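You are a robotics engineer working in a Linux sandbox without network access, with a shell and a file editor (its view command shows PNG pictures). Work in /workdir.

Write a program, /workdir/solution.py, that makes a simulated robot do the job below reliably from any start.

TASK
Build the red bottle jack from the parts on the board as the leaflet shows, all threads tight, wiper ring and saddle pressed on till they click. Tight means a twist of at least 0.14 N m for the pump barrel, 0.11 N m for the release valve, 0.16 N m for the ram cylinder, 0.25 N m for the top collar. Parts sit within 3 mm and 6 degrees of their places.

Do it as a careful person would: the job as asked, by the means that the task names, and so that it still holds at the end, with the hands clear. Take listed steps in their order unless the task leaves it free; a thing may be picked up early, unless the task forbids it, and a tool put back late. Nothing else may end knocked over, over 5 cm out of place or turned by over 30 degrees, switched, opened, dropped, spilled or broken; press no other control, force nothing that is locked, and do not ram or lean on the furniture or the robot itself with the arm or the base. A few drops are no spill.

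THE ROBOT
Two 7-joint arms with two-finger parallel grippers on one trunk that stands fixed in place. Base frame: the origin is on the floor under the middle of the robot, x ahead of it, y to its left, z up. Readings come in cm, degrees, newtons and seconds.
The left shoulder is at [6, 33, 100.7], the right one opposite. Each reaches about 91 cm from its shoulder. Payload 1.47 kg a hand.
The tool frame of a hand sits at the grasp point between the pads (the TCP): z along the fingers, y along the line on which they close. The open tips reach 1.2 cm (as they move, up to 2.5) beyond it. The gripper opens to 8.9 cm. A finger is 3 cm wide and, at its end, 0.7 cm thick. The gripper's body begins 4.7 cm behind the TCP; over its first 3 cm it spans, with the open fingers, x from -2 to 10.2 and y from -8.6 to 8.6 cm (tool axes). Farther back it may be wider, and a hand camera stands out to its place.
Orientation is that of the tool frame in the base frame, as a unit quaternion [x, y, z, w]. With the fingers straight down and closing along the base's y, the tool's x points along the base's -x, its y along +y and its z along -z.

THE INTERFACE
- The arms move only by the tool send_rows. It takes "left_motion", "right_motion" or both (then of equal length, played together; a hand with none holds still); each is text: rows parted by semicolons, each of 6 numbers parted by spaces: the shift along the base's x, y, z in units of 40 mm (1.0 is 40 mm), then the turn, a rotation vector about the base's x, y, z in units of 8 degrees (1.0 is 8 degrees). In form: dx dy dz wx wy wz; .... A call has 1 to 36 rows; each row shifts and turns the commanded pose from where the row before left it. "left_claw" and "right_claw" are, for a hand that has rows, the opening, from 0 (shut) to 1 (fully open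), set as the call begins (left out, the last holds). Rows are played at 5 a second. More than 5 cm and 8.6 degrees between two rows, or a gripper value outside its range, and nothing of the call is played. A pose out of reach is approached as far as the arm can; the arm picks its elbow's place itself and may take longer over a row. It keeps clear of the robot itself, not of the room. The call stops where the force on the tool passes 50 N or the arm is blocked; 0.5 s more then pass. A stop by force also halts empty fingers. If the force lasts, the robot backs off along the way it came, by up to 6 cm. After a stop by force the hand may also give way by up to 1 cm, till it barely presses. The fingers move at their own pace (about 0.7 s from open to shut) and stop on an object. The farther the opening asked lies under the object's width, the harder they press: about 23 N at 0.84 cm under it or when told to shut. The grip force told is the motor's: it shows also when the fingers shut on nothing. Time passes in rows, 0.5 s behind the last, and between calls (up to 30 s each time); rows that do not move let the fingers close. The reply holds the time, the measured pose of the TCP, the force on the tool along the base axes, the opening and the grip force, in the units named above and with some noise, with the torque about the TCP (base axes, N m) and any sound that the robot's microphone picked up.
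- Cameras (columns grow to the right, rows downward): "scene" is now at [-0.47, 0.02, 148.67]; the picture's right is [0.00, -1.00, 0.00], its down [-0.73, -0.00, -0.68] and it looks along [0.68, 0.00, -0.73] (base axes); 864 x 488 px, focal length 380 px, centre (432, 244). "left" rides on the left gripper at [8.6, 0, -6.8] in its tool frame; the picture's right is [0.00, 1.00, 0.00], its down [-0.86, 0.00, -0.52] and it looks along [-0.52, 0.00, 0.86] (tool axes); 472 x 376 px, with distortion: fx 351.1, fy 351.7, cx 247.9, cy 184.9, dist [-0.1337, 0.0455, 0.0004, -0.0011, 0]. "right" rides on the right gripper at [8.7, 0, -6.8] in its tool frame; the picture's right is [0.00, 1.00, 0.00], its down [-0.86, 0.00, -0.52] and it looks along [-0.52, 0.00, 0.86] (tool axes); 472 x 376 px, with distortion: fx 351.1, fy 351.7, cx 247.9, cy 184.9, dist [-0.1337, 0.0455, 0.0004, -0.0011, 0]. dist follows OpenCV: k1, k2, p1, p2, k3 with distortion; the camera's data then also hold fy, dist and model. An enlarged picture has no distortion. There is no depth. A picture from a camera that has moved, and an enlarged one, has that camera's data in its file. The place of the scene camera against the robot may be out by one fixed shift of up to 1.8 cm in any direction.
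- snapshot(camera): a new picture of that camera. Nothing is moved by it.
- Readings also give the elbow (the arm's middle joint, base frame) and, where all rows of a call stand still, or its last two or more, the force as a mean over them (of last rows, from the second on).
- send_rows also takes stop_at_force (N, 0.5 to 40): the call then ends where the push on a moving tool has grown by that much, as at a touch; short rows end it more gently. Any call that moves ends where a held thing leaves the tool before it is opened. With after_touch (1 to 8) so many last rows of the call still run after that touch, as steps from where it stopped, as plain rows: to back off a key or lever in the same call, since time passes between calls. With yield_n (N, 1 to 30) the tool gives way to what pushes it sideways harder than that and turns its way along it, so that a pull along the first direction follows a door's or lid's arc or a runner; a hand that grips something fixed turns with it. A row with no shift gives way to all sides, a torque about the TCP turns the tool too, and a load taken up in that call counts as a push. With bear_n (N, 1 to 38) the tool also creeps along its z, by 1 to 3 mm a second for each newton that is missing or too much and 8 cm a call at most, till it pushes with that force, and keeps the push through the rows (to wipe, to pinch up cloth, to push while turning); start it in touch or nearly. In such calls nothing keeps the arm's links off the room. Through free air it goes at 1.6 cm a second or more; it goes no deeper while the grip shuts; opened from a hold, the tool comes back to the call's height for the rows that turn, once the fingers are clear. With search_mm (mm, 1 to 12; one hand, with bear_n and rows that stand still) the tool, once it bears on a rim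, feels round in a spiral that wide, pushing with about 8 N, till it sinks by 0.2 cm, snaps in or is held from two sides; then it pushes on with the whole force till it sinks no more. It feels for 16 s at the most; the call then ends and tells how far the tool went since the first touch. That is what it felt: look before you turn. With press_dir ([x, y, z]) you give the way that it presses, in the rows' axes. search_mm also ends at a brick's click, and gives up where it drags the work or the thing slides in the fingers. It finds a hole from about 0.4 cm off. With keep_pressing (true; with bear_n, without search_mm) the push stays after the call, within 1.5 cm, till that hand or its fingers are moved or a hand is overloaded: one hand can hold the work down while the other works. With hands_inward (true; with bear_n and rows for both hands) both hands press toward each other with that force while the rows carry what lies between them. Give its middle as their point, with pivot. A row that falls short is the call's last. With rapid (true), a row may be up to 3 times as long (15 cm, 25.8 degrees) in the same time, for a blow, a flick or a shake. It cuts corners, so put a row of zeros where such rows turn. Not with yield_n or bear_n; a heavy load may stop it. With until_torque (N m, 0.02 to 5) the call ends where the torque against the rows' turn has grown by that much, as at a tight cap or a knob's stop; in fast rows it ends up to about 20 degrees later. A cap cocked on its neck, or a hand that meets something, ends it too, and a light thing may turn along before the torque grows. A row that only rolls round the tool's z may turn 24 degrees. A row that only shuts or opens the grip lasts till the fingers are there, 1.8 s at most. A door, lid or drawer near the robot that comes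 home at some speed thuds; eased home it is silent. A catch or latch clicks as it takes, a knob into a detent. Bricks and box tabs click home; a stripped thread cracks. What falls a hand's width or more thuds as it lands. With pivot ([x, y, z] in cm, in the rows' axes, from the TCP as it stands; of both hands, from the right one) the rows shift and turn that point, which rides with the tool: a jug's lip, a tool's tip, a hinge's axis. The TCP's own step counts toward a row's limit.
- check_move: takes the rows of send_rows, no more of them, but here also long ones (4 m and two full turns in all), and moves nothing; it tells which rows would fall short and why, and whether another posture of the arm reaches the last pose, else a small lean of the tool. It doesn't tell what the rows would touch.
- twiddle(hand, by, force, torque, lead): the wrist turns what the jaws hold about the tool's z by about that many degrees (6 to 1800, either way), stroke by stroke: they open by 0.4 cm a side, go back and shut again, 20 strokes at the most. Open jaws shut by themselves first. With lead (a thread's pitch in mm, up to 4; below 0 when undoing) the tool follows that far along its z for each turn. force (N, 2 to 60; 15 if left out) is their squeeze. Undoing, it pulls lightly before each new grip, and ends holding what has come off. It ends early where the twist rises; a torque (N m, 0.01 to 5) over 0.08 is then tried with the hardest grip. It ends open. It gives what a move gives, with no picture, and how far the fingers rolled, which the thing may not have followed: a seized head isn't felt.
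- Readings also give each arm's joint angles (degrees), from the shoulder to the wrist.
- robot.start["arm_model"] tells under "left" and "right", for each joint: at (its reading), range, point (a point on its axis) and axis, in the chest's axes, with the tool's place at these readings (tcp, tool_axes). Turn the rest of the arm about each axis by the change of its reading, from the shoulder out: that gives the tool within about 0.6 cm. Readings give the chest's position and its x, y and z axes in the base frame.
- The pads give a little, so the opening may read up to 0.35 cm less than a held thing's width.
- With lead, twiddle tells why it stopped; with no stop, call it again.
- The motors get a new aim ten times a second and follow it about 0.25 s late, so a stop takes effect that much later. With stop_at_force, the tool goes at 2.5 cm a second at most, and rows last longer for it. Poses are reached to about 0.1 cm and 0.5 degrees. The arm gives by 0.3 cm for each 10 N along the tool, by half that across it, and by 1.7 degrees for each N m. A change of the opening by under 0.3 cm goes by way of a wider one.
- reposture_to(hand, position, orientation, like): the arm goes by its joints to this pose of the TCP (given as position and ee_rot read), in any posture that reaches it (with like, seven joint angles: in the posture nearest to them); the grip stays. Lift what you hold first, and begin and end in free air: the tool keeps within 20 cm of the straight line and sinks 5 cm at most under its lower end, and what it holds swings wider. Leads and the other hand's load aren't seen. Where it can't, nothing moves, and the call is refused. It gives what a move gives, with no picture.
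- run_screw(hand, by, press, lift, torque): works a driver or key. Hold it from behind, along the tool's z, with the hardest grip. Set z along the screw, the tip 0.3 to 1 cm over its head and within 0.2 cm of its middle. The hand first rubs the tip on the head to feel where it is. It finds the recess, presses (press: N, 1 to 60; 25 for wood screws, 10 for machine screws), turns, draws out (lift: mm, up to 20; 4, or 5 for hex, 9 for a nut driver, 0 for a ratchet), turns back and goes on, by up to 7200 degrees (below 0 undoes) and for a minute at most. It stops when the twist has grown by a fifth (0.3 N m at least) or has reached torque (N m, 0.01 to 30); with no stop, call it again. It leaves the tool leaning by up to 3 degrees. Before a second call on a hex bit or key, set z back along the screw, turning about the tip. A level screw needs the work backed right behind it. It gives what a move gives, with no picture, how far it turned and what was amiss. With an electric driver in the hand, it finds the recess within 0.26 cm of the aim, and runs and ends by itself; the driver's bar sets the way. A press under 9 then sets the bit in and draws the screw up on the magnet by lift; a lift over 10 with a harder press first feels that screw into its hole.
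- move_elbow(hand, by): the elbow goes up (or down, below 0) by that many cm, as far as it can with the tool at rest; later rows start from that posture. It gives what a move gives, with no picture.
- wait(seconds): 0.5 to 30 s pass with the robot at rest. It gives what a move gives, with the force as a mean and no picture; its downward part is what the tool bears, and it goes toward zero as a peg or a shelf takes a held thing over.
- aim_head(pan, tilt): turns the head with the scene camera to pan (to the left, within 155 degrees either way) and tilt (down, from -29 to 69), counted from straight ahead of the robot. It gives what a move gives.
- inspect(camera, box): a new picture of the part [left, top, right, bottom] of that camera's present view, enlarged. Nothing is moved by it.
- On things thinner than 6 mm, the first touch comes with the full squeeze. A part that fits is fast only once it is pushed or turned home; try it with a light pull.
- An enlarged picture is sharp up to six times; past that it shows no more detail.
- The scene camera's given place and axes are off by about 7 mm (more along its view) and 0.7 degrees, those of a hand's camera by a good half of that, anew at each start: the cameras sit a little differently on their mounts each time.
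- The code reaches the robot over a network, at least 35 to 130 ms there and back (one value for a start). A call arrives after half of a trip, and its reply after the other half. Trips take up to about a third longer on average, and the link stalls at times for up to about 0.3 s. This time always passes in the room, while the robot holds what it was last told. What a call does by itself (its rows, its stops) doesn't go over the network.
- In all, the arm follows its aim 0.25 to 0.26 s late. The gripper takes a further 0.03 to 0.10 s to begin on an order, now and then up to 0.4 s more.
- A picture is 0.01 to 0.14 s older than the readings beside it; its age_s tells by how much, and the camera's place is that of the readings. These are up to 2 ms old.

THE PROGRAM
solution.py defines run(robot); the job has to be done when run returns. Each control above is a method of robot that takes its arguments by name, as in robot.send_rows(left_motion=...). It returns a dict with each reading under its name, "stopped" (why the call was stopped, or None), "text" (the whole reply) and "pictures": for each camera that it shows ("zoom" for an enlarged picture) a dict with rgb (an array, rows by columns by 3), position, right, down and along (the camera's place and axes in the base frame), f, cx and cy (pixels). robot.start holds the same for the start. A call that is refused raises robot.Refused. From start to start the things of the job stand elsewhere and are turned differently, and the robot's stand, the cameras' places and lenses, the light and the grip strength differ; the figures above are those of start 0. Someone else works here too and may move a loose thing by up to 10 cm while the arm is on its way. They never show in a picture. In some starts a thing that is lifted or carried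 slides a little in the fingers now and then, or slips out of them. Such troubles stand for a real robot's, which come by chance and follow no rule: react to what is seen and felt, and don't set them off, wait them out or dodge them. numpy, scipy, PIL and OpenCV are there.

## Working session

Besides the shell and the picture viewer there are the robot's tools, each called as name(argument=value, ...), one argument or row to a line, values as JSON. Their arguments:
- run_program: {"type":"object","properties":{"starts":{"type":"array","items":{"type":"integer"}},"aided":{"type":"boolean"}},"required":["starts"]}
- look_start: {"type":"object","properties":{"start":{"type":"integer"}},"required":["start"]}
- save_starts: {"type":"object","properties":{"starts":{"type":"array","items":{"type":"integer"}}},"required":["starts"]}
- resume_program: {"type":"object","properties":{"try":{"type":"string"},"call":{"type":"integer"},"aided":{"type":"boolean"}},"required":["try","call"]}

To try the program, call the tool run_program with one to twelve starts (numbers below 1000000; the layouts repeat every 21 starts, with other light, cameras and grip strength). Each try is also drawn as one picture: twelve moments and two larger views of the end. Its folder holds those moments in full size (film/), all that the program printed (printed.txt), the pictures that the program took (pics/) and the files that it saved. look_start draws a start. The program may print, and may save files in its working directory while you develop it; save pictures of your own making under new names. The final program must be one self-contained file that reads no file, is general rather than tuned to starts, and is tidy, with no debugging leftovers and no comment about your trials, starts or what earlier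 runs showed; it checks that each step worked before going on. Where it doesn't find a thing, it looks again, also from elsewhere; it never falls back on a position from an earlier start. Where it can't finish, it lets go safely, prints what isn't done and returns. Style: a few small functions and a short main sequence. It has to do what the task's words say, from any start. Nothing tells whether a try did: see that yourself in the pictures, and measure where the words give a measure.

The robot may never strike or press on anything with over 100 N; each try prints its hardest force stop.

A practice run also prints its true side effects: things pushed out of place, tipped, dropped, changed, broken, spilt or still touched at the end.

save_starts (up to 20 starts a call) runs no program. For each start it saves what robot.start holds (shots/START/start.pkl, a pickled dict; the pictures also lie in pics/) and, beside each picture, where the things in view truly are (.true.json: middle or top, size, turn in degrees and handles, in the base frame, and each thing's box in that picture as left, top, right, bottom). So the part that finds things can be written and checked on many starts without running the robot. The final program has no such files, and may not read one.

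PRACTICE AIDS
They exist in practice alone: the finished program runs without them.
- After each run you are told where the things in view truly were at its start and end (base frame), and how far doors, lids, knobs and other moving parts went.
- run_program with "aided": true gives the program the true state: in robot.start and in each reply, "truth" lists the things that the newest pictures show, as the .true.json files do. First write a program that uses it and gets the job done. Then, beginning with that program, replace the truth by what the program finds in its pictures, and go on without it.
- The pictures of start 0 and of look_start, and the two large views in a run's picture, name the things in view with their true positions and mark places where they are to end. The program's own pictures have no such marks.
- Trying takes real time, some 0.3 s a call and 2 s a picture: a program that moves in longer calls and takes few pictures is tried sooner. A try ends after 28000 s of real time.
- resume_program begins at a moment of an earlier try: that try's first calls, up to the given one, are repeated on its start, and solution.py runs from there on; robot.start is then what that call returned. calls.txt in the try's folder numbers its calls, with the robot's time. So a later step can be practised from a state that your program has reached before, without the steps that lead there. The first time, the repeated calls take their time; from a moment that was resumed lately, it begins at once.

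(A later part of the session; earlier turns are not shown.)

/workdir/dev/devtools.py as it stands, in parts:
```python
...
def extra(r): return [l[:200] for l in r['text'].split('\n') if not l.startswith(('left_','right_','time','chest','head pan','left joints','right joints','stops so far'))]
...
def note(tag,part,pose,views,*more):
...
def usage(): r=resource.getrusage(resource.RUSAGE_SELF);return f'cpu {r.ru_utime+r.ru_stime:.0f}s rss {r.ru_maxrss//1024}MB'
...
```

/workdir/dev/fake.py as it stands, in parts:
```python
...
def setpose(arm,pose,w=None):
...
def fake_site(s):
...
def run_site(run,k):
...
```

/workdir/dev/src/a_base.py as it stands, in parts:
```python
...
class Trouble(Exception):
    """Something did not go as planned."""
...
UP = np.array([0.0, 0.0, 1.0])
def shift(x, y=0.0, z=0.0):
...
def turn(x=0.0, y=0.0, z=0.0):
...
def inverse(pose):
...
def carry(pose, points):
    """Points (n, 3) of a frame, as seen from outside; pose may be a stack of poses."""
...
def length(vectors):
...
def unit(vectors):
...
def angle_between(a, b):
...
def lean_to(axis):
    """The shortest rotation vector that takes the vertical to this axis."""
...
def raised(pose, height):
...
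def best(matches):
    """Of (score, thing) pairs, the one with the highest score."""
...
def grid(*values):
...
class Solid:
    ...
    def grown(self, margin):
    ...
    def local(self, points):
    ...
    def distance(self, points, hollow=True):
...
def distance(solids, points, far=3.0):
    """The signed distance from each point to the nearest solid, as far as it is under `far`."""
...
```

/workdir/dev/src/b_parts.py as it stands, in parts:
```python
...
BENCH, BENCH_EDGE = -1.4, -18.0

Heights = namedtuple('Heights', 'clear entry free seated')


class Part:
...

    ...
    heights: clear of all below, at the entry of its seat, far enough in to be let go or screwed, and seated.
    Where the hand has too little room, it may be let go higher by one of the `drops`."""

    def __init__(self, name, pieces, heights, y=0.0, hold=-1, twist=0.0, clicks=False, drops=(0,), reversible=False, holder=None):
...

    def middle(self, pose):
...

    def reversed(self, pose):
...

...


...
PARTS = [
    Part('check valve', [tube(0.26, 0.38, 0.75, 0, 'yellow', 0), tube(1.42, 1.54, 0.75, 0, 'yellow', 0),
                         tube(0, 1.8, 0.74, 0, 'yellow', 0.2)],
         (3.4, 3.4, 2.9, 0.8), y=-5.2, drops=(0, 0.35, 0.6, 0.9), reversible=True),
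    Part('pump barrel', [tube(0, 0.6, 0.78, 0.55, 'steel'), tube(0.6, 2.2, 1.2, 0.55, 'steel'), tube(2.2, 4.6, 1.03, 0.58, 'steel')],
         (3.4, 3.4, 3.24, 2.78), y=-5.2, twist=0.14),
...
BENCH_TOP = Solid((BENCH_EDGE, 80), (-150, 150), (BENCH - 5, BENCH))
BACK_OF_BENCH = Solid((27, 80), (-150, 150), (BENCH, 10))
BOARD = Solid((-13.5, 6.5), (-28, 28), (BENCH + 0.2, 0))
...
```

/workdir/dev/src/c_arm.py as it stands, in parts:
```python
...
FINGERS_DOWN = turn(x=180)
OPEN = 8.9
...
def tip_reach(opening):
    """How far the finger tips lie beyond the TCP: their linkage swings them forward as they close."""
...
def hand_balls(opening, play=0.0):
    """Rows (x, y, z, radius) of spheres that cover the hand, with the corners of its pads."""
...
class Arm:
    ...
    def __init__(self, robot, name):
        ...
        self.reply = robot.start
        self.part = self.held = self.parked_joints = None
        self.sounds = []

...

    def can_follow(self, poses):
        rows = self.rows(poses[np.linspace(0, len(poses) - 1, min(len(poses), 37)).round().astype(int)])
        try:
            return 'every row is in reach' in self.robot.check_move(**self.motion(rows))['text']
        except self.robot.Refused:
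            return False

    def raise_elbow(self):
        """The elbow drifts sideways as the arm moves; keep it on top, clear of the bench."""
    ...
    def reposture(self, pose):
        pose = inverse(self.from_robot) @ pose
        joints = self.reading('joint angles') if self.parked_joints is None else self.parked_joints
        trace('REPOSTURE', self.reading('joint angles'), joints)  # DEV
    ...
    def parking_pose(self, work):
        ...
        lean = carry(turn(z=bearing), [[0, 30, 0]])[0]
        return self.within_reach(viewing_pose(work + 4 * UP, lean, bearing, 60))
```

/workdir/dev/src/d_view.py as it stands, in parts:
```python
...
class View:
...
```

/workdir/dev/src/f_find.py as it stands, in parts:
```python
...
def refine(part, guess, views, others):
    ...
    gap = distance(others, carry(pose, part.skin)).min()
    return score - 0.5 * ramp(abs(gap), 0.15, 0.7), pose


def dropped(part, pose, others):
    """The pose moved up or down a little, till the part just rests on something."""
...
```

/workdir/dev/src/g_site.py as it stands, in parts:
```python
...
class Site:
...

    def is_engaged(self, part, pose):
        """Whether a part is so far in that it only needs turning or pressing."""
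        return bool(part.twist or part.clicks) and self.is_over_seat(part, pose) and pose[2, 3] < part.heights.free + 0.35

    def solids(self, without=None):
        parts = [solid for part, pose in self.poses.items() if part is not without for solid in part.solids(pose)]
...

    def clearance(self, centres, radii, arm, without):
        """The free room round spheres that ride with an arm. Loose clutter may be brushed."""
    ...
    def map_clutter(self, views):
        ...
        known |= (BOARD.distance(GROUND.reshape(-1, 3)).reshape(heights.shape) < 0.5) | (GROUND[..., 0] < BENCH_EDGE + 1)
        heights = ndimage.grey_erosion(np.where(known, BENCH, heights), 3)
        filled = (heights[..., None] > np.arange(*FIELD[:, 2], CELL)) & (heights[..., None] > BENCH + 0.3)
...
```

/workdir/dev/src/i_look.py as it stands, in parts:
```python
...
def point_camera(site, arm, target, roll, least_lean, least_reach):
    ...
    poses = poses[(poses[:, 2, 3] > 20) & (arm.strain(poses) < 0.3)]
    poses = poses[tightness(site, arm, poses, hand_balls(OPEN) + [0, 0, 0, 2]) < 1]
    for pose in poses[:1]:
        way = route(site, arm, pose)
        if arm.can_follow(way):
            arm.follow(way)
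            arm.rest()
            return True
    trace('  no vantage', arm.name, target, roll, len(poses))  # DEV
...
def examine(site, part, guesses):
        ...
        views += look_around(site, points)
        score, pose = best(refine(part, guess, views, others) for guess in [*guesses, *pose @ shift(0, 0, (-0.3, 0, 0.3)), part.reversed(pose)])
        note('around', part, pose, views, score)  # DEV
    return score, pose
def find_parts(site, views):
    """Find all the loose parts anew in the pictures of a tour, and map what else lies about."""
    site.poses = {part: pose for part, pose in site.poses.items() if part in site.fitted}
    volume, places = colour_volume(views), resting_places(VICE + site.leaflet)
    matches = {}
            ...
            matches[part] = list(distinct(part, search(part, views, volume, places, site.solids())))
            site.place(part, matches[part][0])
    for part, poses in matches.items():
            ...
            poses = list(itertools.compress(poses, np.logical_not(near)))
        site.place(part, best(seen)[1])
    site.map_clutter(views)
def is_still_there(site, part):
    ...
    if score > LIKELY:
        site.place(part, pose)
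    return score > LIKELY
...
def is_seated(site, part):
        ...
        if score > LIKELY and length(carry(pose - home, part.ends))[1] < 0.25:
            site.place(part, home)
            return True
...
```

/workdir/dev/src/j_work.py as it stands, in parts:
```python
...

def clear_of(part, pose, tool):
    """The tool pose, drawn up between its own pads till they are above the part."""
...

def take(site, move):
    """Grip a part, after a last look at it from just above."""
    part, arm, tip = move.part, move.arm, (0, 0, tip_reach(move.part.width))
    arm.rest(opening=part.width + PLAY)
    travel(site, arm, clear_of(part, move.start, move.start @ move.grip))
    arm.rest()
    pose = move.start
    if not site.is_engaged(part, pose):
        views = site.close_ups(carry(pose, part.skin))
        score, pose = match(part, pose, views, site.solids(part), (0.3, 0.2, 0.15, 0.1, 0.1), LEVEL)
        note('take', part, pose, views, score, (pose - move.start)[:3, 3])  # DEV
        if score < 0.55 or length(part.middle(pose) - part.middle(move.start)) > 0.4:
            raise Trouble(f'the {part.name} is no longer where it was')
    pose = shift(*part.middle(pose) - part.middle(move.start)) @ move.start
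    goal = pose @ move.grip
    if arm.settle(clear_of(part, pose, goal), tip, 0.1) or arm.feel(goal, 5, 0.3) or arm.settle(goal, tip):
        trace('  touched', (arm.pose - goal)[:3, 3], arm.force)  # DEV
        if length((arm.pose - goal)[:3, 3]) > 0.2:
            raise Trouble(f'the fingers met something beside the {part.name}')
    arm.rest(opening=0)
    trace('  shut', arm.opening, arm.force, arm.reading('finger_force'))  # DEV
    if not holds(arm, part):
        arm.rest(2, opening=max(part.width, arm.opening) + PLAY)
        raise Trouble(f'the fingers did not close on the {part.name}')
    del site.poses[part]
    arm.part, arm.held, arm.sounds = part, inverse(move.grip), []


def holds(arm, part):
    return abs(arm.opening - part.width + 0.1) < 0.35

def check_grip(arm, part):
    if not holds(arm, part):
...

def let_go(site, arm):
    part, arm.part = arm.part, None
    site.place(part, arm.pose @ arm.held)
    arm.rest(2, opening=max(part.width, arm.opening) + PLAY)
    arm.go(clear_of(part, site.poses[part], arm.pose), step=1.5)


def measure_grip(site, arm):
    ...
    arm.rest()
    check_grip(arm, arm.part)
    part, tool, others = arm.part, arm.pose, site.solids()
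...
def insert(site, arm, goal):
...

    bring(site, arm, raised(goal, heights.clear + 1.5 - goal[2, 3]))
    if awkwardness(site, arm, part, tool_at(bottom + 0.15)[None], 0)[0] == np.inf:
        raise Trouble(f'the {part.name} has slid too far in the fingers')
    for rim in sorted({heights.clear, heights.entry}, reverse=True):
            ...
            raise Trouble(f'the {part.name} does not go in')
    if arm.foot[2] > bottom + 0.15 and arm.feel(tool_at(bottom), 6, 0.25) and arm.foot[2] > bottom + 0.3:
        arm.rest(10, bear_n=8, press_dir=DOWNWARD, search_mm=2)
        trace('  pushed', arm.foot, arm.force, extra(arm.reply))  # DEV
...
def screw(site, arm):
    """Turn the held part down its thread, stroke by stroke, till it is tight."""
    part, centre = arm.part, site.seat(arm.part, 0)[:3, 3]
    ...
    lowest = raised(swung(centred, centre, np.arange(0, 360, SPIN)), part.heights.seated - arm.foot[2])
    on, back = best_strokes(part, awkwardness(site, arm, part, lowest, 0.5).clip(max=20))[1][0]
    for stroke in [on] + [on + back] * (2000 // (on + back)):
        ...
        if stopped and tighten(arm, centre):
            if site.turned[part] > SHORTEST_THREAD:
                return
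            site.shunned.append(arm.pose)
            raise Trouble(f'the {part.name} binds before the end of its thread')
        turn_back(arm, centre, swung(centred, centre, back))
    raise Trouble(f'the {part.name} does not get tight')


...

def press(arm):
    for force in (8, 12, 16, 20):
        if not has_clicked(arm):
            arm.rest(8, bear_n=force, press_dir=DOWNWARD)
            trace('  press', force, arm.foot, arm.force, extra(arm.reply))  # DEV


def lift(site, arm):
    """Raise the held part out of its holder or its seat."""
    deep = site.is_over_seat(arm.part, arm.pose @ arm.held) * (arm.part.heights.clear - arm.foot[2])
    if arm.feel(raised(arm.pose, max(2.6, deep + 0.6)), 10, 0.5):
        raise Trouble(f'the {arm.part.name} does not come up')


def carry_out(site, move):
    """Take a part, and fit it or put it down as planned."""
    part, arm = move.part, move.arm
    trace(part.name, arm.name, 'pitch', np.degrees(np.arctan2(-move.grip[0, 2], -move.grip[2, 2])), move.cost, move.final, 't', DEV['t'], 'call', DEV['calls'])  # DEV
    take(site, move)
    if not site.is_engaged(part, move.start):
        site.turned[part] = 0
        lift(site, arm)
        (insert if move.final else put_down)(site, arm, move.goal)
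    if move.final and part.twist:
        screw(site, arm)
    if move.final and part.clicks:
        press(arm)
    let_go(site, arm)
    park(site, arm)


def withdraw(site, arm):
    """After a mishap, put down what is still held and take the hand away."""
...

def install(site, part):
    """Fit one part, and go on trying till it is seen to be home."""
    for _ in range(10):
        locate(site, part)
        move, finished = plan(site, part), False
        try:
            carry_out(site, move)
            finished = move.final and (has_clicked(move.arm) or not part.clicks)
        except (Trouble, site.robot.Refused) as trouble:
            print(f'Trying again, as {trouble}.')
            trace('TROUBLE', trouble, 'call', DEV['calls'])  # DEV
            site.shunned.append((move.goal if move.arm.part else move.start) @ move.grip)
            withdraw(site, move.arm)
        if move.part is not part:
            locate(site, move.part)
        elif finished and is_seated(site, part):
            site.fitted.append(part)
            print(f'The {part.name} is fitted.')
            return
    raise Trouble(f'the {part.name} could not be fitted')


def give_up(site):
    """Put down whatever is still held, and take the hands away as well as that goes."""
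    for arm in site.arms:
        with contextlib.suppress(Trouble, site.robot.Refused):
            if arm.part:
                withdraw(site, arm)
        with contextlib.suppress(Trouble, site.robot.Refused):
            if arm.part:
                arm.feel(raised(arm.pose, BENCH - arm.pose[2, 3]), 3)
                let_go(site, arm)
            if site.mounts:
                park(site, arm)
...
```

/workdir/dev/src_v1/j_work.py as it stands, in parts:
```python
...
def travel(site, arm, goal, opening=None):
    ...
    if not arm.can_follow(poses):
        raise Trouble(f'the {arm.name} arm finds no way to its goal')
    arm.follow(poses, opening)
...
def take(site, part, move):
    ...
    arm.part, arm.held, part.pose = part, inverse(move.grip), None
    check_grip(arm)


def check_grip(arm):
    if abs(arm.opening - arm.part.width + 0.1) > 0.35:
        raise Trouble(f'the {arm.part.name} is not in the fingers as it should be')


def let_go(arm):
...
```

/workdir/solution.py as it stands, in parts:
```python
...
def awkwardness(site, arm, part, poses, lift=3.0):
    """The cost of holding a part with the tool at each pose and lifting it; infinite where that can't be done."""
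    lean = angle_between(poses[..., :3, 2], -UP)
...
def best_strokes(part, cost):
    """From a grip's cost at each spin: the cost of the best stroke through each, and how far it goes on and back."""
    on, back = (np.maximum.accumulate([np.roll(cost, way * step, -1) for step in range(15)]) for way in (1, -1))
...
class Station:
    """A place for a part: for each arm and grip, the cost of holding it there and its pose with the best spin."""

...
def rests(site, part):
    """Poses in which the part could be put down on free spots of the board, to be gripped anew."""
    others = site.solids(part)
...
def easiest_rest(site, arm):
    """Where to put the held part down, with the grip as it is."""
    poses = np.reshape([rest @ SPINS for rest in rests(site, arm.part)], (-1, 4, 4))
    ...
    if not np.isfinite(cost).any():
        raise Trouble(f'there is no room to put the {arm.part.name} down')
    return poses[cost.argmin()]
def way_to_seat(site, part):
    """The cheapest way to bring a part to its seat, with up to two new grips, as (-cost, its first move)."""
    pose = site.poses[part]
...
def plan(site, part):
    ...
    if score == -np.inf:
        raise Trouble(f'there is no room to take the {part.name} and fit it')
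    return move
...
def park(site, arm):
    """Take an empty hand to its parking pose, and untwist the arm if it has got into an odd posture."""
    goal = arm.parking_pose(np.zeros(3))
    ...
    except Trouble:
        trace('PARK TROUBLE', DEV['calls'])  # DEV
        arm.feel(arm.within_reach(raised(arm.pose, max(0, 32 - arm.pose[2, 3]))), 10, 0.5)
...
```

```bash
cd /workdir/dev; cp -r src src_v2
cat > t.py <<'EOF'
from sub import *
# ---- parts
sub('src/b_parts.py', '''Heights = namedtuple('Heights', 'clear entry free seated')
''', '''Heights = namedtuple('Heights', 'clear entry free seated')
''')
sub('src/b_parts.py', '''    Where the hand has too little room, it may be let go higher by one of the `drops`."""''',
 '''    Where the hand has too little room, it may be let go higher by one of the `drops`.
    A reversible part looks the same from both ends."""''')
# ---- arm
subdef('src/c_arm.py','can_follow','''
    def can_follow(self, poses):
        try:
            rows = self.rows(poses[np.linspace(0, len(poses) - 1, min(len(poses), 37)).round().astype(int)])
            return 'every row is in reach' in self.robot.check_move(**self.motion(rows))['text']
        except (Trouble, self.robot.Refused):
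            return False
''')
subdef('src/c_arm.py','follow','''
    def follow(self, poses, wary=False):
        """Go through the poses; the wary steps are slow, and end at a touch."""
        rows = self.rows(poses)
        for slow, steps in itertools.groupby(zip(np.broadcast_to(wary, len(rows)), rows), key=lambda step: step[0]):
            stretch = [row for _, row in steps]
            for some in np.array_split(stretch, 1 + len(stretch) // 15):
                self.raise_elbow()
                stopped = self.send(some, **{'stop_at_force': 7} if slow else {})
                if stopped or 'out of reach' in self.reply['text']:
                    raise Trouble(f'the {self.name} arm did not get there ({stopped or "out of reach"})')
''')
sub('src/c_arm.py','''        return self.within_reach(viewing_pose(work + 4 * UP, lean, bearing, 60))''',
'''        return self.within_reach(viewing_pose(work + 4 * UP, lean, bearing, max(60, length(self.shoulder - work) - 19)))''')
sub('src/c_arm.py','self.part = self.held = self.parked_joints = None','self.part = self.held = self.width = self.parked_joints = None')
# ---- find
sub('src/f_find.py','''    return score - 0.5 * ramp(abs(gap), 0.15, 0.7), pose
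''','''    return score - 0.5 * ramp(abs(gap) if length(pose[:2, 3] - (0, part.y)) > 0.5 else gap, 0.15, 0.7), pose
''')
sub('src/f_find.py','''def dropped(''','''def right_way_round(part, pose, former):
    """Of a reversible part: it points as it formerly did, or stands on its foot, or has toppled away from the board."""
    axis, away = pose[:3, 2], np.diff(BOARD.distance(carry(pose, part.ends)))[0] / part.height
    evidence = (0 if former is None else axis @ former[:3, 2]) + 0.5 * axis[2] + 0.2 * away
    return part.reversed(pose) if part.reversible and evidence < 0 else pose


def dropped(''')
# ---- site
subdef('src/g_site.py','place','')
subdef('src/g_site.py','is_engaged','''
    def is_engaged(self, part, pose):
        """Whether a threaded part is so far in that it only needs turning."""
        return bool(part.twist) and self.is_over_seat(part, pose) and pose[2, 3] < part.heights.free + 0.35
''')
subdef('src/g_site.py','clearance','''
    def clearance(self, centres, radii, arm, without, far):
        """The free room round spheres that ride with an arm: up to the known things, and up to the loose clutter."""
        solids = self.solids(without) + [BACK_OF_BENCH] + [solid.grown(3) for solid in self.other(arm).solids()]
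        room = np.empty(centres.shape[:-1])
        for chosen, radius in ((radii < 1.2, 1.2), (radii >= 1.2, 7.2)):
            room[:, chosen] = distance(solids, centres[:, chosen], radius + far)
        cells = np.moveaxis((centres - FIELD[0]) / CELL, -1, 0)
        return room - radii, ndimage.map_coordinates(self.clutter, cells, order=0, cval=9.0) - radii
''')
sub('src/g_site.py',"heights = ndimage.grey_erosion(np.where(known, BENCH, heights), 3)","heights = ndimage.grey_opening(np.where(known, BENCH, heights), 3)")
# ---- look
sub('src/i_look.py','''    poses = poses[tightness(site, arm, poses, hand_balls(OPEN) + [0, 0, 0, 2]) < 1]
    for pose in poses[:1]:
        way = route(site, arm, pose)
        if arm.can_follow(way):
            arm.follow(way)
            arm.rest()
''','''    for pose in poses[crowding(site, arm, poses, hand_balls(OPEN), margin=2) < 2][:1]:
        with contextlib.suppress(Trouble):
            travel(site, arm, pose)
            arm.rest()
''')
sub('src/i_look.py','''        score, pose = best(refine(part, guess, views, others) for guess in [*guesses, *pose @ shift(0, 0, (-0.3, 0, 0.3)), part.reversed(pose)])
''','''        guesses = [*guesses, *pose @ shift(0, 0, (-0.3, 0, 0.3))] + [part.reversed(pose)] * (not part.reversible)
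        score, pose = best(refine(part, guess, views, others) for guess in guesses)
''')
sub('src/i_look.py',"    site.poses = {part: pose for part, pose in site.poses.items() if part in site.fitted}\n","    former, site.poses = site.poses, {part: site.poses[part] for part in site.fitted}\n")
sub('src/i_look.py',"site.place(part, matches[part][0])","site.poses[part] = matches[part][0]")
sub('src/i_look.py',"site.place(part, best(seen)[1])","site.poses[part] = right_way_round(part, best(seen)[1], former.get(part))")
sub('src/i_look.py',"site.place(part, home)","site.poses[part] = home")
sub('src/i_look.py',"site.place(part, pose)","site.poses[part] = pose")
EOF
python t.py
cat > src/h_plan.py <<'EOF'
# ---------------------------------------------------------------- planning

PLAY = 0.9
SPIN = 15
SPINS = turn(z=np.arange(0, 360, SPIN))
DETOUR, BLOCKED = 3.0, 1e4
ABOVE_ALL = 17.0
ON_PAD = np.array([(-1.25, 0.25), (-1.05, 0.45), (-0.65, 0.25), (0, 0.25), (0.65, 0.25),
                   (1.25, 0.15), (1.25, 0.35), (1.25, 0.7), (1.25, 1.3)])
Move = namedtuple('Move', 'cost part arm grip width start goal final')


def pinches(part, frame, half, width, pitches):
    """Tool poses that close along a frame's y on a stretch of its z, with their width and a cost for how little they hold."""
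    tip, balls = tip_reach(width), hand_balls(width)
    depths = [depth for depth in (0.35, 0.55, 0.8, 1.2, 1.8, 2.6, 4, 6, 8) if 0.25 * half < depth < 2 * half]
    side, pitch, spot, depth = grid((-1, 1), pitches, range(len(ON_PAD)), depths)
    poses = shift(0, 0, half - depth) @ turn(y=side * pitch) @ FINGERS_DOWN @ shift(-side * ON_PAD[spot, 0], 0, ON_PAD[spot, 1] - tip)
    x, _, z = np.moveaxis(carry(inverse(poses), np.outer(np.linspace(-half, half, 41), UP)), -1, 0)
    held = 2 * half * ramp(np.minimum(1.5 - np.abs(x), 2 - np.abs(z - tip + 2)), 0, 0.3).mean(1)
    room = distance(part.pieces, carry(frame @ poses, balls[:, :3]), 6.0) - balls[:, 3] + np.where(balls[:, 2] > -6, 0.02, -0.4)
    good = (held > 0.25) & (room.min(1) > 0)
    return frame @ poses[good], np.full(good.sum(), width), 0.8 / held[good] + 0.1 * np.abs(ON_PAD[spot[good], 0])


@cache
def grips(part):
    """All pinches of a part: across its handle, or at a cost by the edges of its wing or by its two ends."""
    handle, pitches = part.handle, np.r_[0:60:10, 60:181:15, 80, 85]
    kinds = [pinches(part, handle.pose, handle.half[2], part.width, pitches)]
    if not part.round:
        kinds.append(pinches(part, handle.pose @ turn(z=90), handle.half[2], 2 * handle.size[0], pitches))
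    if part.width < part.height < 7:
        kinds.append(pinches(part, shift(0, 0, part.height / 2) @ turn(x=90), 0.4, part.height, (0, 90)))
    poses, widths, loose = map(np.concatenate, zip(*kinds))
    return poses, widths, loose + 2 * (widths != part.width)


def crowding(site, arm, poses, balls, without=None, margin=0.0):
    """For each tool pose, a cost for how little room the arm has there. Only loose clutter may be brushed."""
    if len(poses) > 2000:
        return np.concatenate([crowding(site, arm, half, balls, without, margin) for half in np.array_split(poses, 2)])
    forearm = np.linspace(*arm.posture(poses)[:2], 6, axis=1)
    centres, radii = np.hstack([carry(poses, balls[:, :3]), forearm]), np.r_[balls[:, 3], [5.5] * 6]
    wanted = np.r_[0.15 + 0.045 * length(balls[:, [0, 2]] - [0, 2.5]), [2.0] * 6]
    room, loose = site.clearance(centres, radii, arm, without, 1.8 + np.max(margin))
    tight = ((wanted + margin) / room.clip(1e-3)).max(1).clip(max=8)
    return np.where((room > 0.4 * wanted).all(1), tight ** 2 + tight + 7 * (wanted + 0.1 - loose).max(1).clip(0), BLOCKED)


def awkwardness(site, arm, part, width, poses, lift=3.0):
    """The cost of holding a part with the tool at each pose and lifting it; infinite where that can't be done."""
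    lean, balls = angle_between(poses[..., :3, 2], -UP), hand_balls(width, PLAY)
    cost = np.where(lean < 105, (lean / 65) ** 2, np.inf)
    for some in (balls[:16:5], balls[16::9]):
        room = distance(site.solids(part), carry(poses[cost < np.inf], some[:, :3]), some[:, 3].max() + 0.1) - some[:, 3]
        cost[cost < np.inf] += np.where(room.min(1) > 0.05, 0, np.inf)
    for height in (0, lift):
        cost[cost < np.inf] += arm.strain(raised(poses[cost < np.inf], height)) / 2
    cost[cost < np.inf] += crowding(site, arm, poses[cost < np.inf], balls, part)
    for failed in site.shunned:
        cost += 5 * np.exp(-length((poses - failed)[..., 3]) / 1.5 - np.abs(poses - failed)[..., :3].max((-1, -2)) / 0.5)
    return np.where(cost < BLOCKED, cost, np.inf)


def best_strokes(part, cost):
    """From a grip's cost at each spin: the cost of the best stroke through each, and how far it goes on and back."""
    on, back = (np.maximum.accumulate([np.roll(cost, way * step, -1) for step in range(15)]) for way in (1, -1))
    spans = [(a, b) for a in range(2, 15) for b in range(15 - a) if part.round or (a + b) * SPIN == 180]
    total = np.array([1.5 * np.maximum(on[a], back[b]) + 13 / (a + b) + 3 / a - 1.2 for a, b in spans])
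    return total.min(0), SPIN * np.array(spans)[total.argmin(0)]


class Station:
    """A place for a part: for each arm and grip, the cost of holding it there and its pose with the best spin."""

    def __init__(self, site, part, pose, seat=False, wanted=True):
        self.site, self.part, self.seat = site, part, seat
        tools, widths, loose = grips(part)
        poses = np.vstack([raised(pose, drop) @ SPINS for drop in (part.drops if seat else [0])])
        lift = part.heights.clear + 0.6 - pose[2, 3] if seat else 3.0
        costs = np.full((len(site.arms), len(tools), len(poses)), np.inf)
        for arm, cost, useful in zip(site.arms, costs, np.broadcast_to(wanted, costs.shape[:2])):
            for width in set(widths):
                chosen = useful & (widths == width)
                cost[chosen] = awkwardness(site, arm, part, width, poses @ tools[chosen, None], lift)
        if seat and part.twist:
            costs = best_strokes(part, costs)[0]
        if seat:
            costs += 2 * (poses[:, 2, 3] - pose[2, 3])
        if not part.round:
            costs[..., np.arange(0, 360, SPIN) % 180 > 0] = np.inf
        lever = np.abs(carry(tools, [UP])[:, 0, 2] - part.height / 2) * length(pose[:2, 2])
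        self.cost, self.poses = costs.min(-1) + loose / 2 + (lever / 2.5) ** 2, poses[costs.argmin(-1)]

    def move_to(self, goal):
        total, (tools, widths, _) = self.cost + goal.cost, grips(self.part)
        arm, grip = np.unravel_index(total.argmin(), total.shape)
        return Move(total[arm, grip], self.part, self.site.arms[arm], tools[grip], widths[grip],
                    self.poses[arm, grip], goal.poses[arm, grip], goal.seat)


def rests(site, part):
    """Poses in which the part could be put down on free spots of the board, to be gripped anew."""
    around = [solid for solid in site.solids(part) if solid not in (BOARD, BENCH_TOP)]
    x, y = grid(np.arange(-10, 3.5), np.arange(-25, 26))
    for turned in [np.eye(4), *turn(z=np.arange(0, 360, 45)) @ turn(x=90)]:
        turned = turned @ shift(0, 0, -part.height / 2)
        poses = shift(x, y, -carry(turned, part.skin)[:, 2].min()) @ turned
        skin = carry(poses, part.skin)
        room = np.minimum(distance(around, skin, 5.0), 1.5 - (np.abs(BOARD.local(skin)) - BOARD.half)[..., :2].max(-1)).min(1)
        for area in (y < -12, abs(y) <= 12, y > 12):
            if (room * area).max() > 1.6:
                yield poses[np.argmax(room * area)]


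def easiest_rest(site, arm):
    """Where to put the held part down, with the grip as it is."""
    poses = np.reshape([rest @ SPINS for rest in rests(site, arm.part)], (-1, 4, 4))
    cost = awkwardness(site, arm, arm.part, arm.width, poses @ inverse(arm.held))
    if not np.isfinite(cost).any():
        raise Trouble(f'there is no room to put the {arm.part.name} down')
    return poses[cost.argmin()]


def way_to_seat(site, part, pose):
    """The cheapest way to bring a part to its seat, with up to two new grips, as (-cost, its first move)."""
    if site.is_engaged(part, pose):
        start = seat = Station(site, part, pose, seat=True)
    else:
        start = Station(site, part, pose)
        seat = Station(site, part, site.seat(part, part.heights.seated if part.twist else part.heights.free), seat=True)
    direct = start.move_to(seat)
    options = [(-direct.cost, direct)]
    if direct.cost > start.cost.min() + seat.cost.min() + DETOUR + 1:
        wanted = (start.cost < start.cost.min() + 6) | (seat.cost < seat.cost.min() + 6)
        stations = [Station(site, part, rest, wanted=wanted) for rest in rests(site, part)]
        last = [DETOUR + station.move_to(seat).cost for station in stations]
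        for station, at_once in zip(stations, last):
            move = start.move_to(station)
            later = min(DETOUR + station.move_to(other).cost + cost for other, cost in zip(stations, last))
            options.append((-move.cost - min(at_once, later), move))
    way_to_seat.last = start.cost.min(), seat.cost.min(), direct.cost, -best(options)[0]  # DEV
    return best(options)


def ways_to_make_room(site, part):
    """Moves that set aside a loose neighbour of the part or of its seat, each with the cost of all that follows."""
    busy = np.array([part.middle(site.poses[part]), site.seat(part, 0)[:3, 3]])
    for other, pose in site.poses.items():
        if other not in (part, *site.fitted) and length(busy - other.middle(pose)).min() < 6 + other.height:
            cleared = copy.copy(site)
            cleared.poses = {kept: site.poses[kept] for kept in site.poses if kept is not other}
            score, start = way_to_seat(cleared, part, site.poses[part])[0], Station(site, other, pose)
            for rest in rests(site, other):
                if abs(rest[2, 2] - pose[2, 2]) < 0.6 and length(busy - rest[:3, 3]).min() > 13:
                    move = start.move_to(Station(site, other, rest, wanted=start.cost < start.cost.min() + 3))
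                    yield score - move.cost - DETOUR, move


def plan(site, part):
    """The next move toward fitting a part. If that is very awkward, room is made, or a plain part goes in end for end."""
    options = [way_to_seat(site, part, site.poses[part])]
    plan.last = way_to_seat.last  # DEV
    if best(options)[0] < -16:
        options += ways_to_make_room(site, part)
    if best(options)[0] < -30 and part.reversible and not part.twist:
        score, move = way_to_seat(site, part, part.reversed(site.poses[part]))
        options.append((score - 12, move))
    score, move = best(options)
    if score == -np.inf:
        raise Trouble(f'there is no room to take the {part.name} and fit it')
    return move


def moving_balls(arm):
    """Spheres that cover a hand and its load."""
    load = carry(arm.held, arm.part.skin[::2]) if arm.part else np.zeros((0, 3))
    return np.vstack([hand_balls(round(arm.opening, 1)), np.c_[load, np.zeros(len(load))]])


def risks(site, arm, poses):
    """For each step of a way, a cost for what it passes closely and how it strains the arm. Only its ends need be tight."""
    steps = np.arange(1, len(poses))
    margin = np.minimum(0.6 * np.minimum(steps, steps[::-1] - 1), 2)[:, None]
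    near = crowding(site, arm, poses[1:], moving_balls(arm), margin=margin)
    return (near - 1.2).clip(0) + 0.5 * arm.strain(poses[1:]).clip(max=60) + 0.1


def righted(pose, share):
    """The tool pose with a share of its lean taken away."""
    return shift(*pose[:3, 3]) @ turn(*-share * lean_to(-pose[:3, 2])) @ shift(*-pose[:3, 3]) @ pose


def route(site, arm, goal):
    """Poses from here to the goal: up as far as is needed, across, and down, or else round what is in the way."""
    def way(stops):
        poses = np.array([arm.pose, *arm.within_reach(arm.path([arm.pose, *stops, goal]))[1:-1], goal])
        return -risks(site, arm, poses).sum(), stops, poses

    ends, dice = (arm.pose, goal), np.random.default_rng(0)
    heights = max(end[2, 3] for end in ends) + np.array([-40, -22, -15, -8, -3, 0, 2, 4, 7, 11, 16, 22])
    found = best(way([raised(end, max(0, height - end[2, 3])) for end in ends]) for height in heights)
    for attempt in range(300):
        if attempt > 2 * (-found[0] - 8):
            break
        stops, which = list(found[1]), attempt % 2
        if attempt % 4 < 2:
            stops[which] = shift(*dice.normal(0, 9, 2), dice.uniform(1, 25)) @ righted(ends[which], dice.uniform(-0.3, 1))
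        else:
            stops[which] = shift(*dice.normal(0, 2, 3)) @ righted(stops[which], dice.normal(0, 0.2))
        found = best([found, way(stops)])
    if found[0] < -25: trace('  ROUTE', -found[0], attempt)  # DEV
    return found[2]


def travel(site, arm, goal, anyhow=False):
    """Go to a pose by the best route, warily where it runs low or close to something."""
    poses = route(site, arm, goal)
    risk = risks(site, arm, poses)
    if (risk.max() > BLOCKED / 2 and not anyhow) or not arm.can_follow(poses):
        raise Trouble(f'the {arm.name} arm finds no way to its goal')
    low = carry(poses[1:], moving_balls(arm)[:, :3])[..., 2].min(1) < ABOVE_ALL
    rising = unit(np.diff(poses[:, :3, 3], axis=0))[:, 2] > 0.9
    arm.follow(poses, (low & ~rising) | (risk > 30))


def park(site, arm):
    """Take an empty hand to its parking pose, and untwist the arm if it has got into an odd posture."""
    goal = arm.parking_pose(np.zeros(3))
    try:
        travel(site, arm, goal, anyhow=True)
    except Trouble:
        trace('PARK TROUBLE', DEV['calls'])  # DEV
        arm.feel(arm.within_reach(raised(arm.pose, max(0, 32 - arm.pose[2, 3]))), 7, 0.5)
        arm.reposture(goal)
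    if arm.parked_joints is None:
        arm.parked_joints = arm.reading('joint angles')
    if np.abs(arm.reading('joint angles') - arm.parked_joints).max() > 75:
        arm.reposture(goal)
    arm.rest(opening=OPEN)


EOF
cat > t.py <<'EOF'
from sub import *
f='src/j_work.py'
subdef(f,'clear_of','''
def clear_of(part, pose, tool, width):
    """The tool pose, drawn up between its own pads till they are above the part."""
    away = unit(UP - tool[2, 1] * tool[:3, 1])
    depth = (carry(pose, part.skin) @ away).max() - (carry(tool, hand_balls(width)[:8, :3]) @ away).min()
    return shift(*away * (depth + 1.2)) @ tool
''')
subdef(f,'take','''
def take(site, move):
    """Grip a part, after a last look at it from just above."""
    part, arm, pose, tip = move.part, move.arm, move.start, (0, 0, tip_reach(move.width))
    arm.width = move.width
    arm.rest(opening=arm.width + PLAY)
    travel(site, arm, clear_of(part, pose, pose @ move.grip, arm.width))
    arm.rest()
    if not site.is_engaged(part, pose):
        views = site.close_ups(carry(pose, part.skin))
        score, pose = match(part, pose, views, site.solids(part), (0.3, 0.2, 0.15, 0.1, 0.1), LEVEL)
        note('take', part, pose, views, score, (pose - move.start)[:3, 3])  # DEV
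        if score < 0.55 or length(part.middle(pose) - part.middle(move.start)) > 0.4:
            raise Trouble(f'the {part.name} is no longer where it was')
    pose = shift(*part.middle(pose) - part.middle(move.start)) @ move.start
    goal = pose @ move.grip
    if arm.settle(clear_of(part, pose, goal, arm.width), tip, 0.1) or arm.feel(goal, 5, 0.3) or arm.settle(goal, tip):
        trace('  touched', (arm.pose - goal)[:3, 3], arm.force)  # DEV
        if length((arm.pose - goal)[:3, 3]) > 0.2:
            site.clutter -= 0.2
            raise Trouble(f'the fingers met something beside the {part.name}')
    arm.rest(opening=0)
    trace('  shut', arm.opening, arm.force, arm.reading('finger_force'))  # DEV
    if not holds(arm):
        arm.rest(2, opening=max(arm.width, arm.opening) + PLAY)
        raise Trouble(f'the fingers did not close on the {part.name}')
    del site.poses[part]
    arm.part, arm.held, arm.sounds = part, inverse(move.grip), []
''')
subdef(f,'holds','''
def holds(arm):
    return abs(arm.opening - arm.width + 0.1) < 0.35
''')
subdef(f,'check_grip','''
def check_grip(arm):
    if not holds(arm):
        raise Trouble(f'the {arm.part.name} is not in the fingers as it should be')
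''')
sub(f,'check_grip(arm, part)','check_grip(arm)');sub(f,'check_grip(arm, arm.part)','check_grip(arm)')
subdef(f,'let_go','''
def let_go(site, arm):
    part, arm.part = arm.part, None
    site.poses[part] = arm.pose @ arm.held
    arm.rest(2, opening=max(arm.width, arm.opening) + PLAY)
    arm.go(clear_of(part, site.poses[part], arm.pose, arm.width), step=1.5)
''')
sub(f,"awkwardness(site, arm, part, tool_at(","awkwardness(site, arm, part, arm.width, tool_at(")
sub(f,"awkwardness(site, arm, part, lowest","awkwardness(site, arm, part, arm.width, lowest")
sub(f,"and arm.foot[2] > bottom + 0.3:\n","and arm.foot[2] > bottom + 0.3 and not part.clicks:\n")
sub(f,"    arm.rest(opening=part.width + PLAY)\n    way","    arm.rest(opening=arm.width + PLAY)\n    way")
sub(f,'''    raise Trouble(f'the {part.name} does not get tight')
''','''    return False
''')
sub(f,'''            if site.turned[part] > SHORTEST_THREAD:
                return
''','''            if site.turned[part] > SHORTEST_THREAD:
                return True
''')
sub(f,'stroke by stroke, till it is tight."""','stroke by stroke; tell whether it got tight."""')
subdef(f,'press','''
def press(arm):
    """Press the held part on, harder and harder; tell whether it clicked."""
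    for force in (8, 12, 16, 20):
        if not has_clicked(arm):
            arm.rest(8, bear_n=force, press_dir=DOWNWARD)
            trace('  press', force, arm.foot, arm.force, extra(arm.reply))  # DEV
    return has_clicked(arm)
''')
sub(f,'''does not come up')
''','''does not come up')
    check_grip(arm)
''')
subdef(f,'carry_out','''
def carry_out(site, move):
    """Take a part, and fit it or put it down as planned; tell whether any thread or catch that it has took hold."""
    part, arm = move.part, move.arm
    trace(part.name, arm.name, 'pitch', np.degrees(np.arctan2(-move.grip[0, 2], -move.grip[2, 2])), 'w', move.width, move.cost, move.final, 't', DEV['t'], 'call', DEV['calls'])  # DEV
    take(site, move)
    if not site.is_engaged(part, move.start):
        site.turned[part] = 0
        lift(site, arm)
        (insert if move.final else put_down)(site, arm, move.goal)
    fast = move.final and (screw(site, arm) if part.twist else press(arm) if part.clicks else True)
    let_go(site, arm)
    park(site, arm)
    return fast and (has_clicked(arm) or not part.clicks)
''')
subdef(f,'withdraw','''
def withdraw(site, move):
    """After a mishap, put down what is still held and take the hand away."""
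    part, arm = move.part, move.arm
    arm.rest(2)
    if arm.part and arm.opening < 0.25:
        print(f'The {part.name} slipped out of the fingers.')
        arm.part, pose = None, arm.pose @ arm.held
        site.poses[part] = site.seat(part, part.heights.entry) if site.is_over_seat(part, pose) else move.start
    if not arm.part:
        arm.feel(arm.within_reach(raised(arm.pose, 4)), 7, 0.5)
    elif not site.is_engaged(part, arm.pose @ arm.held):
        rise(site, arm)
        put_down(site, arm, easiest_rest(site, arm))
    if arm.part:
        let_go(site, arm)
    park(site, arm)
''')
subdef(f,'lift','''
def rise(site, arm):
    """Raise the held part out of its holder or its seat."""
    deep = site.is_over_seat(arm.part, arm.pose @ arm.held) * (arm.part.heights.clear - arm.foot[2])
    if arm.feel(raised(arm.pose, max(2.6, deep + 0.6)), 10, 0.5):
        raise Trouble(f'the {arm.part.name} does not come up')
''')
sub(f,"        lift(site, arm)\n","        rise(site, arm)\n        check_grip(arm)\n")
subdef(f,'install','''
def install(site, part):
    """Fit one part, and go on trying till it is seen to be home. One that does not take hold may be upside down."""
    misses = 0
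    for _ in range(12):
        locate(site, part)
        move = plan(site, part)
        try:
            fast = carry_out(site, move)
            misses += move.final and not fast
        except (Trouble, site.robot.Refused) as trouble:
            print(f'Trying again, as {trouble}.')
            trace('TROUBLE', trouble, 'call', DEV['calls'])  # DEV
            site.shunned.append((move.goal if move.arm.part else move.start) @ move.grip)
            withdraw(site, move)
            fast = move.final and not (part.twist or part.clicks) and site.is_over_seat(part, site.poses[part])
        if fast and is_seated(site, part):
            return
        if move.part is not part:
            locate(site, move.part)
        if part.reversible and misses > part.clicks:
            site.poses[part], misses = part.reversed(site.seat(part, part.heights.seated)), 0
    raise Trouble(f'the {part.name} could not be fitted')
''')
subdef(f,'give_up','''
def give_up(site):
    """Lower whatever is still held till it touches, let it go, and take the hands away."""
    for arm in site.arms:
        with contextlib.suppress(Trouble, site.robot.Refused):
            if arm.part:
                arm.feel(raised(arm.pose, BENCH - arm.pose[2, 3]), 3)
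                let_go(site, arm)
            if arm.parked_joints is not None:
                park(site, arm)
''')
sub(f,'''            install(site, part)
''','''            install(site, part)
            site.fitted.append(part)
            site.shunned.clear()
            print(f'The {part.name} is fitted.')
''')
sub(f,'''    arm.rest()
    check_grip(arm)
    part, tool''','''    arm.rest()
    part, tool''')
sub(f,'''heights.clear + 1.5 - goal[2, 3]))
''','''heights.clear + 1.5 - goal[2, 3]))
    check_grip(arm)
''')
EOF
python t.py; grep -n "site.place\|tightness\|lift(" src/*.py; cat > plantest.py <<'EOF'
from fake import *
AB=dict(zip([p.name for p in PARTS],'chk bar plu rel cyl sea tan ram col wip sad'.split()))
trace=lambda *a:None
def leg(site,a,goal):
    w=route(site,a,goal);r=risks(site,a,w).sum();setpose(a,goal);return r
def sim(site,m):
    a=m.arm;p=m.part;home=a.pose;setpose(a,home,m.width+PLAY);tool=m.start@m.grip
    r=[leg(site,a,clear_of(p,m.start,tool,m.width))]
    del site.poses[p];a.part,a.held=p,inverse(m.grip);setpose(a,raised(tool,2.6),m.width)
    r.append(leg(site,a,raised(m.goal,p.heights.clear+1.5-m.goal[2,3] if m.final else 2)@m.grip))
    a.part=None;site.poses[p]=m.goal;setpose(a,clear_of(p,m.goal,m.goal@m.grip,m.width),m.width+PLAY);r.append(leg(site,a,home));setpose(a,home,8.9)
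    return r
def tryplan(site,p):
    line=f' |{AB[p.name]}'
    for k in range(5):
        try: m=plan(site,p)
        except Trouble: line+=' XX(%.1f %.1f)'%plan.last[:2];break
        line+=f' {"" if m.part is p else AB[m.part.name].upper()}{m.arm.name[0]}{pitch(m)}{"E"*int(m.width!=m.part.width)}:{m.cost:.1f}'+('@%.1f'%m.goal[2,3] if p is PARTS[0] and m.final else '')+('(%.1f %.1f)'%plan.last[:2] if m.cost>8 else '')
        if m.start[:3,2]@site.poses[m.part][:3,2]<0: line+='REV'
        r=sim(site,m)
        if max(r)>25: line+='R'+'/'.join('%.0f'%x for x in r)
        if m.final:break
    return line
if __name__=='__main__':
  for s in map(int,sys.argv[1:]):
    site=fake_site(s);t0=time.time();line=f'{s:2}'
    for p in PARTS: site.poses[p]=right_way_round(p,site.poses[p],None)
    for p in PARTS[:int(os.environ.get('N',11))]:
        line+=tryplan(site,p)
        site.poses[p]=site.seat(p,p.heights.seated);site.fitted.append(p)
    print(line,round(time.time()-t0),usage().split()[-1],flush=True)
EOF
rm data/c*.pkl; export OMP_NUM_THREADS=1; (timeout 570 python plantest.py 3 13 18 > /tmp/p1.txt 2>&1 &  timeout 570 python plantest.py 2 16 5 > /tmp/p2.txt 2>&1; wait); cat /tmp/p1.txt /tmp/p2.txt
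```

```text
 3 |chk r-10:3.1@2.9 |bar r0:3.5 |plu r0:2.2 |rel r0:3.2 |cyl TANl-10:2.1 TANl-10:2.1 TANl-10:2.1 TANl-10:2.1 TANl-10:2.1 |sea r-50:4.7 |tan r-30:2.5 |ram r-20:2.3 |col r-20:4.7 |wip r-10:4.3 |sad r-20:2.9 78 356MB
13 |chk l-105:3.1 l20:5.6@2.9 |bar l-10:3.9 |plu r-10:2.3 |rel l-20:3.3 |cyl l0:2.4 |sea l-50:4.7 |tan l-105:8.8(1.6 1.0) |ram l-20:2.3 |col r-20:4.8 |wip l-10:4.3 |sad r-30:3.6 32 364MB
18 |chk l0:3.0@2.9 |bar l-20:3.3 |plu l0:2.2 |rel l0:3.0 |cyl l0:2.4 |sea l-50:4.7 |tan l-90:5.4 |ram l0:2.1 |col l0:3.6 |wip l0:4.2 |sad XX(2.1 1.3) 21 364MB
 2 |chk r-90:4.6 r40:6.8@3.2 |bar l-10:3.6 |plu l0:2.2 |rel l0:3.0 |cyl l0:2.4 |sea l-50:4.7 |tan l-10:2.1 |ram l-10:2.2 |col l0:3.6 |wip l0:4.3 |sad l-10:2.8 28 363MB
 ROUTE 34.02 53
16 |chk r0:5.4@2.9 |bar r-105:7.1 r30:6.9 |plu r0:2.2 |rel r0:3.2 |cyl r-20:3.3R34/6/6 |sea r-50:4.7 |tan l-30:2.5 |ram r-20:2.3 |col r-20:4.7 |wip r-10:4.3 |sad XX(2.4 1.4) 34 368MB
 ROUTE 33.05 51
 5 |chk r-20:6.0@2.9 |bar r10:3.4 |plu r0:2.2 |rel l20:9.1(1.3 6.9) |cyl l0:2.4 |sea l-50:4.7 |tan l0:2.0 |ram l-10:2.1 |col r0:4.1R4/33/7 |wip l0:4.2 |sad l-10:2.7 23 368MB
```

```bash
cd /workdir/dev; cat > st.py <<'EOF'
from fake import *
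def prep(s,k):
    site=fake_site(s)
    for p in PARTS: site.poses[p]=right_way_round(p,site.poses[p],None)
    for p in PARTS[:k]: site.poses[p]=site.seat(p,p.heights.seated);site.fitted.append(p)
    return site
def table(st):
    tools,w,_=grips(st.part);P=np.rint(np.degrees(np.arctan2(-tools[:,0,2],-tools[:,2,2]))).astype(int)+1000*(w!=st.part.width)
    return ' '.join(f'{q}:{st.cost[:,P==q].min():.1f}' for q in sorted(set(P)) if st.cost[:,P==q].min()<99)
if __name__=='__main__':
    s,k=map(int,sys.argv[1:3]);site=prep(s,k);p=PARTS[k];print(len(grips(p)[0]),site.poses[p][:3,2:].T)
    print('start',table(Station(site,p,site.poses[p])))
    print('seat',table(Station(site,p,site.seat(p,p.heights.seated if p.twist else p.heights.free),seat=True)))
    for r in list(rests(site,p))[:int(sys.argv[3]):int(sys.argv[4])]: print(r[:3,2],r[:3,3],table(Station(site,p,r)))
EOF
export OMP_NUM_THREADS=1; python st.py 3 4 12 3; python st.py 16 10 27 4; python st.py 18 10 1 1
```

```text
1286 [[ 0.35  0.94  0.  ]
 [ 6.05 28.95 -0.  ]]
start -135:5.2 -120:2.3 -105:3.9
seat -105:10.0 -90:7.4 -85:7.4 -80:7.5 -75:7.7 -60:7.1 -50:6.2 -40:3.0 -30:2.1 -20:1.8 -10:1.7 0:1.4 10:3.8 20:4.2 30:4.8 40:5.1 50:6.2 60:7.1 75:7.7 80:7.9 85:11.6
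[0. 0. 1.] [  0. -23.   0.] -105:4.1 -90:3.0 -85:2.8 -80:2.8 -75:2.8 -60:1.9 -50:1.7 -40:1.4 -30:1.2 -20:1.1 -10:1.0 0:1.0 10:1.0 20:1.1 30:1.2 40:1.4 50:1.7 60:1.9 75:2.9 80:4.1
[ 0.71 -0.71  0.  ] [ -3.96 -18.04   1.5 ] -150:4.4 -135:3.3 -120:2.3 -105:1.2 -90:1.1 -85:1.1 -80:1.1 -75:1.2 -60:2.2 -50:3.8 50:3.9 60:2.3 75:1.2 80:1.1 85:1.1 90:1.1 105:1.2 120:2.3 135:4.0
[0. 1. 0.] [ -3.  -27.6   1.5] -150:3.9 -135:1.7 -120:1.5 -105:1.2 -90:1.2 -85:1.2 -80:1.2 -75:1.3 -60:2.2 -50:2.4 40:3.7 50:2.4 60:2.2 75:1.2 80:1.1 85:1.1 90:1.1 105:1.2 120:1.5 135:2.2
[-0.71 -0.71  0.  ] [  3.96 -18.04   1.5 ] -120:3.6 -105:1.2 -90:1.1 -85:1.1 -80:1.1 -75:1.2 -60:1.4 -50:1.5 -40:2.6 30:8.3 40:2.4 50:1.5 60:1.4 75:1.2 80:1.1 85:1.1 90:1.1 105:1.2 120:3.6
890 [[-0.    0.   -1.  ]
 [-5.9  32.7   0.85]]
start -165:2.8 -150:2.4 120:3.1 135:2.6 150:2.6 165:2.4
seat -105:4.0 -90:3.3 -85:3.1 -80:2.9 -75:2.7 -60:2.3 -50:2.0 -40:1.8 -30:1.6 -20:1.4 -10:1.4 10:1.4 20:1.4 30:1.6 40:1.8 50:2.0 60:2.3 75:2.7 80:2.9 85:3.1 90:3.3 105:4.0
[0. 0. 1.] [  0. -23.   0.] -75:4.6 -60:2.2 -50:2.0 -40:1.7 -30:1.6 -20:1.4 -10:1.4 0:1.3 10:1.4 20:1.4 30:1.6 40:1.7 50:2.1
[ 0. -1.  0.] [-9.   -9.85  1.5 ] -150:2.5 -135:2.0 -120:1.6 -105:1.4 -90:1.4 -85:1.4 -80:1.4 -75:1.4 -60:1.6 -50:9.8 30:3.4 40:2.1 50:1.8 60:1.6 75:1.4 80:1.4 85:1.4 90:1.4 105:1.4 120:1.6 135:5.0
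[ 0.71 -0.71  0.  ] [ 0.19 23.81  1.5 ] -135:2.9 -120:1.6 -105:1.4 -90:1.4 -85:1.4 -80:1.5 -75:2.7 75:3.4 80:2.3 85:2.1 90:1.8 105:1.7 120:1.7 135:2.9
[0.71 0.71 0.  ] [ -1.81 -23.81   1.5 ] -135:2.0 -120:1.6 -105:1.4 -90:1.4 -85:1.4 -80:1.4 -75:1.4 -60:2.1 60:2.2 75:1.4 80:1.4 85:1.4 90:1.4 105:1.4 120:1.6 135:2.0
[0. 1. 0.] [ -9.   -12.15   1.5 ] -150:2.9 -135:1.9 -120:1.6 -105:1.4 -90:1.4 -85:1.4 -80:1.4 -75:1.4 -60:1.6 -50:3.2 20:8.5 30:2.7 40:2.4 50:1.9 60:1.6 75:1.4 80:1.4 85:1.4 90:1.4 105:1.4 120:1.6
[-0.71  0.71  0.  ] [ 2.81 21.19  1.5 ] -105:6.6 -90:1.9 -85:1.8 -80:1.8 -75:1.7 -60:1.7 -50:2.3 50:2.3 60:1.7 75:1.4 80:1.4 85:1.4 90:1.4 105:6.0
[-0.71 -0.71  0.  ] [  0.81 -21.19   1.5 ] -120:2.2 -105:1.5 -90:1.4 -85:1.4 -80:1.4 -75:1.4 -60:1.6 -50:1.8 -40:3.5 40:3.2 50:1.8 60:1.6 75:1.4 80:1.4 85:1.4 90:1.4 105:1.4 120:2.2
890 [[ -0.    -0.    -1.  ]
 [ -2.56 -33.56   0.85]]
start -180:2.1 -165:2.6 -150:2.4 120:3.1 135:2.6 150:2.4 165:2.4 180:2.1
seat -105:4.0 -90:3.3 -85:3.1 -80:2.9 -75:2.7 -60:2.3 -50:2.0 -40:1.8 -30:1.6 -20:1.4 -10:1.4 0:1.3 10:1.4 20:1.4 30:1.6 40:1.8 50:2.0 60:2.3 75:2.7 80:2.9 85:3.1 90:3.3 105:4.0
[0. 0. 1.] [  0. -23.   0.] -75:4.6 -60:2.2 -50:2.0 -40:1.7 -30:1.6 -20:1.4 -10:1.4 0:1.3 10:1.4 20:1.4 30:1.6 40:1.7 50:3.6
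```

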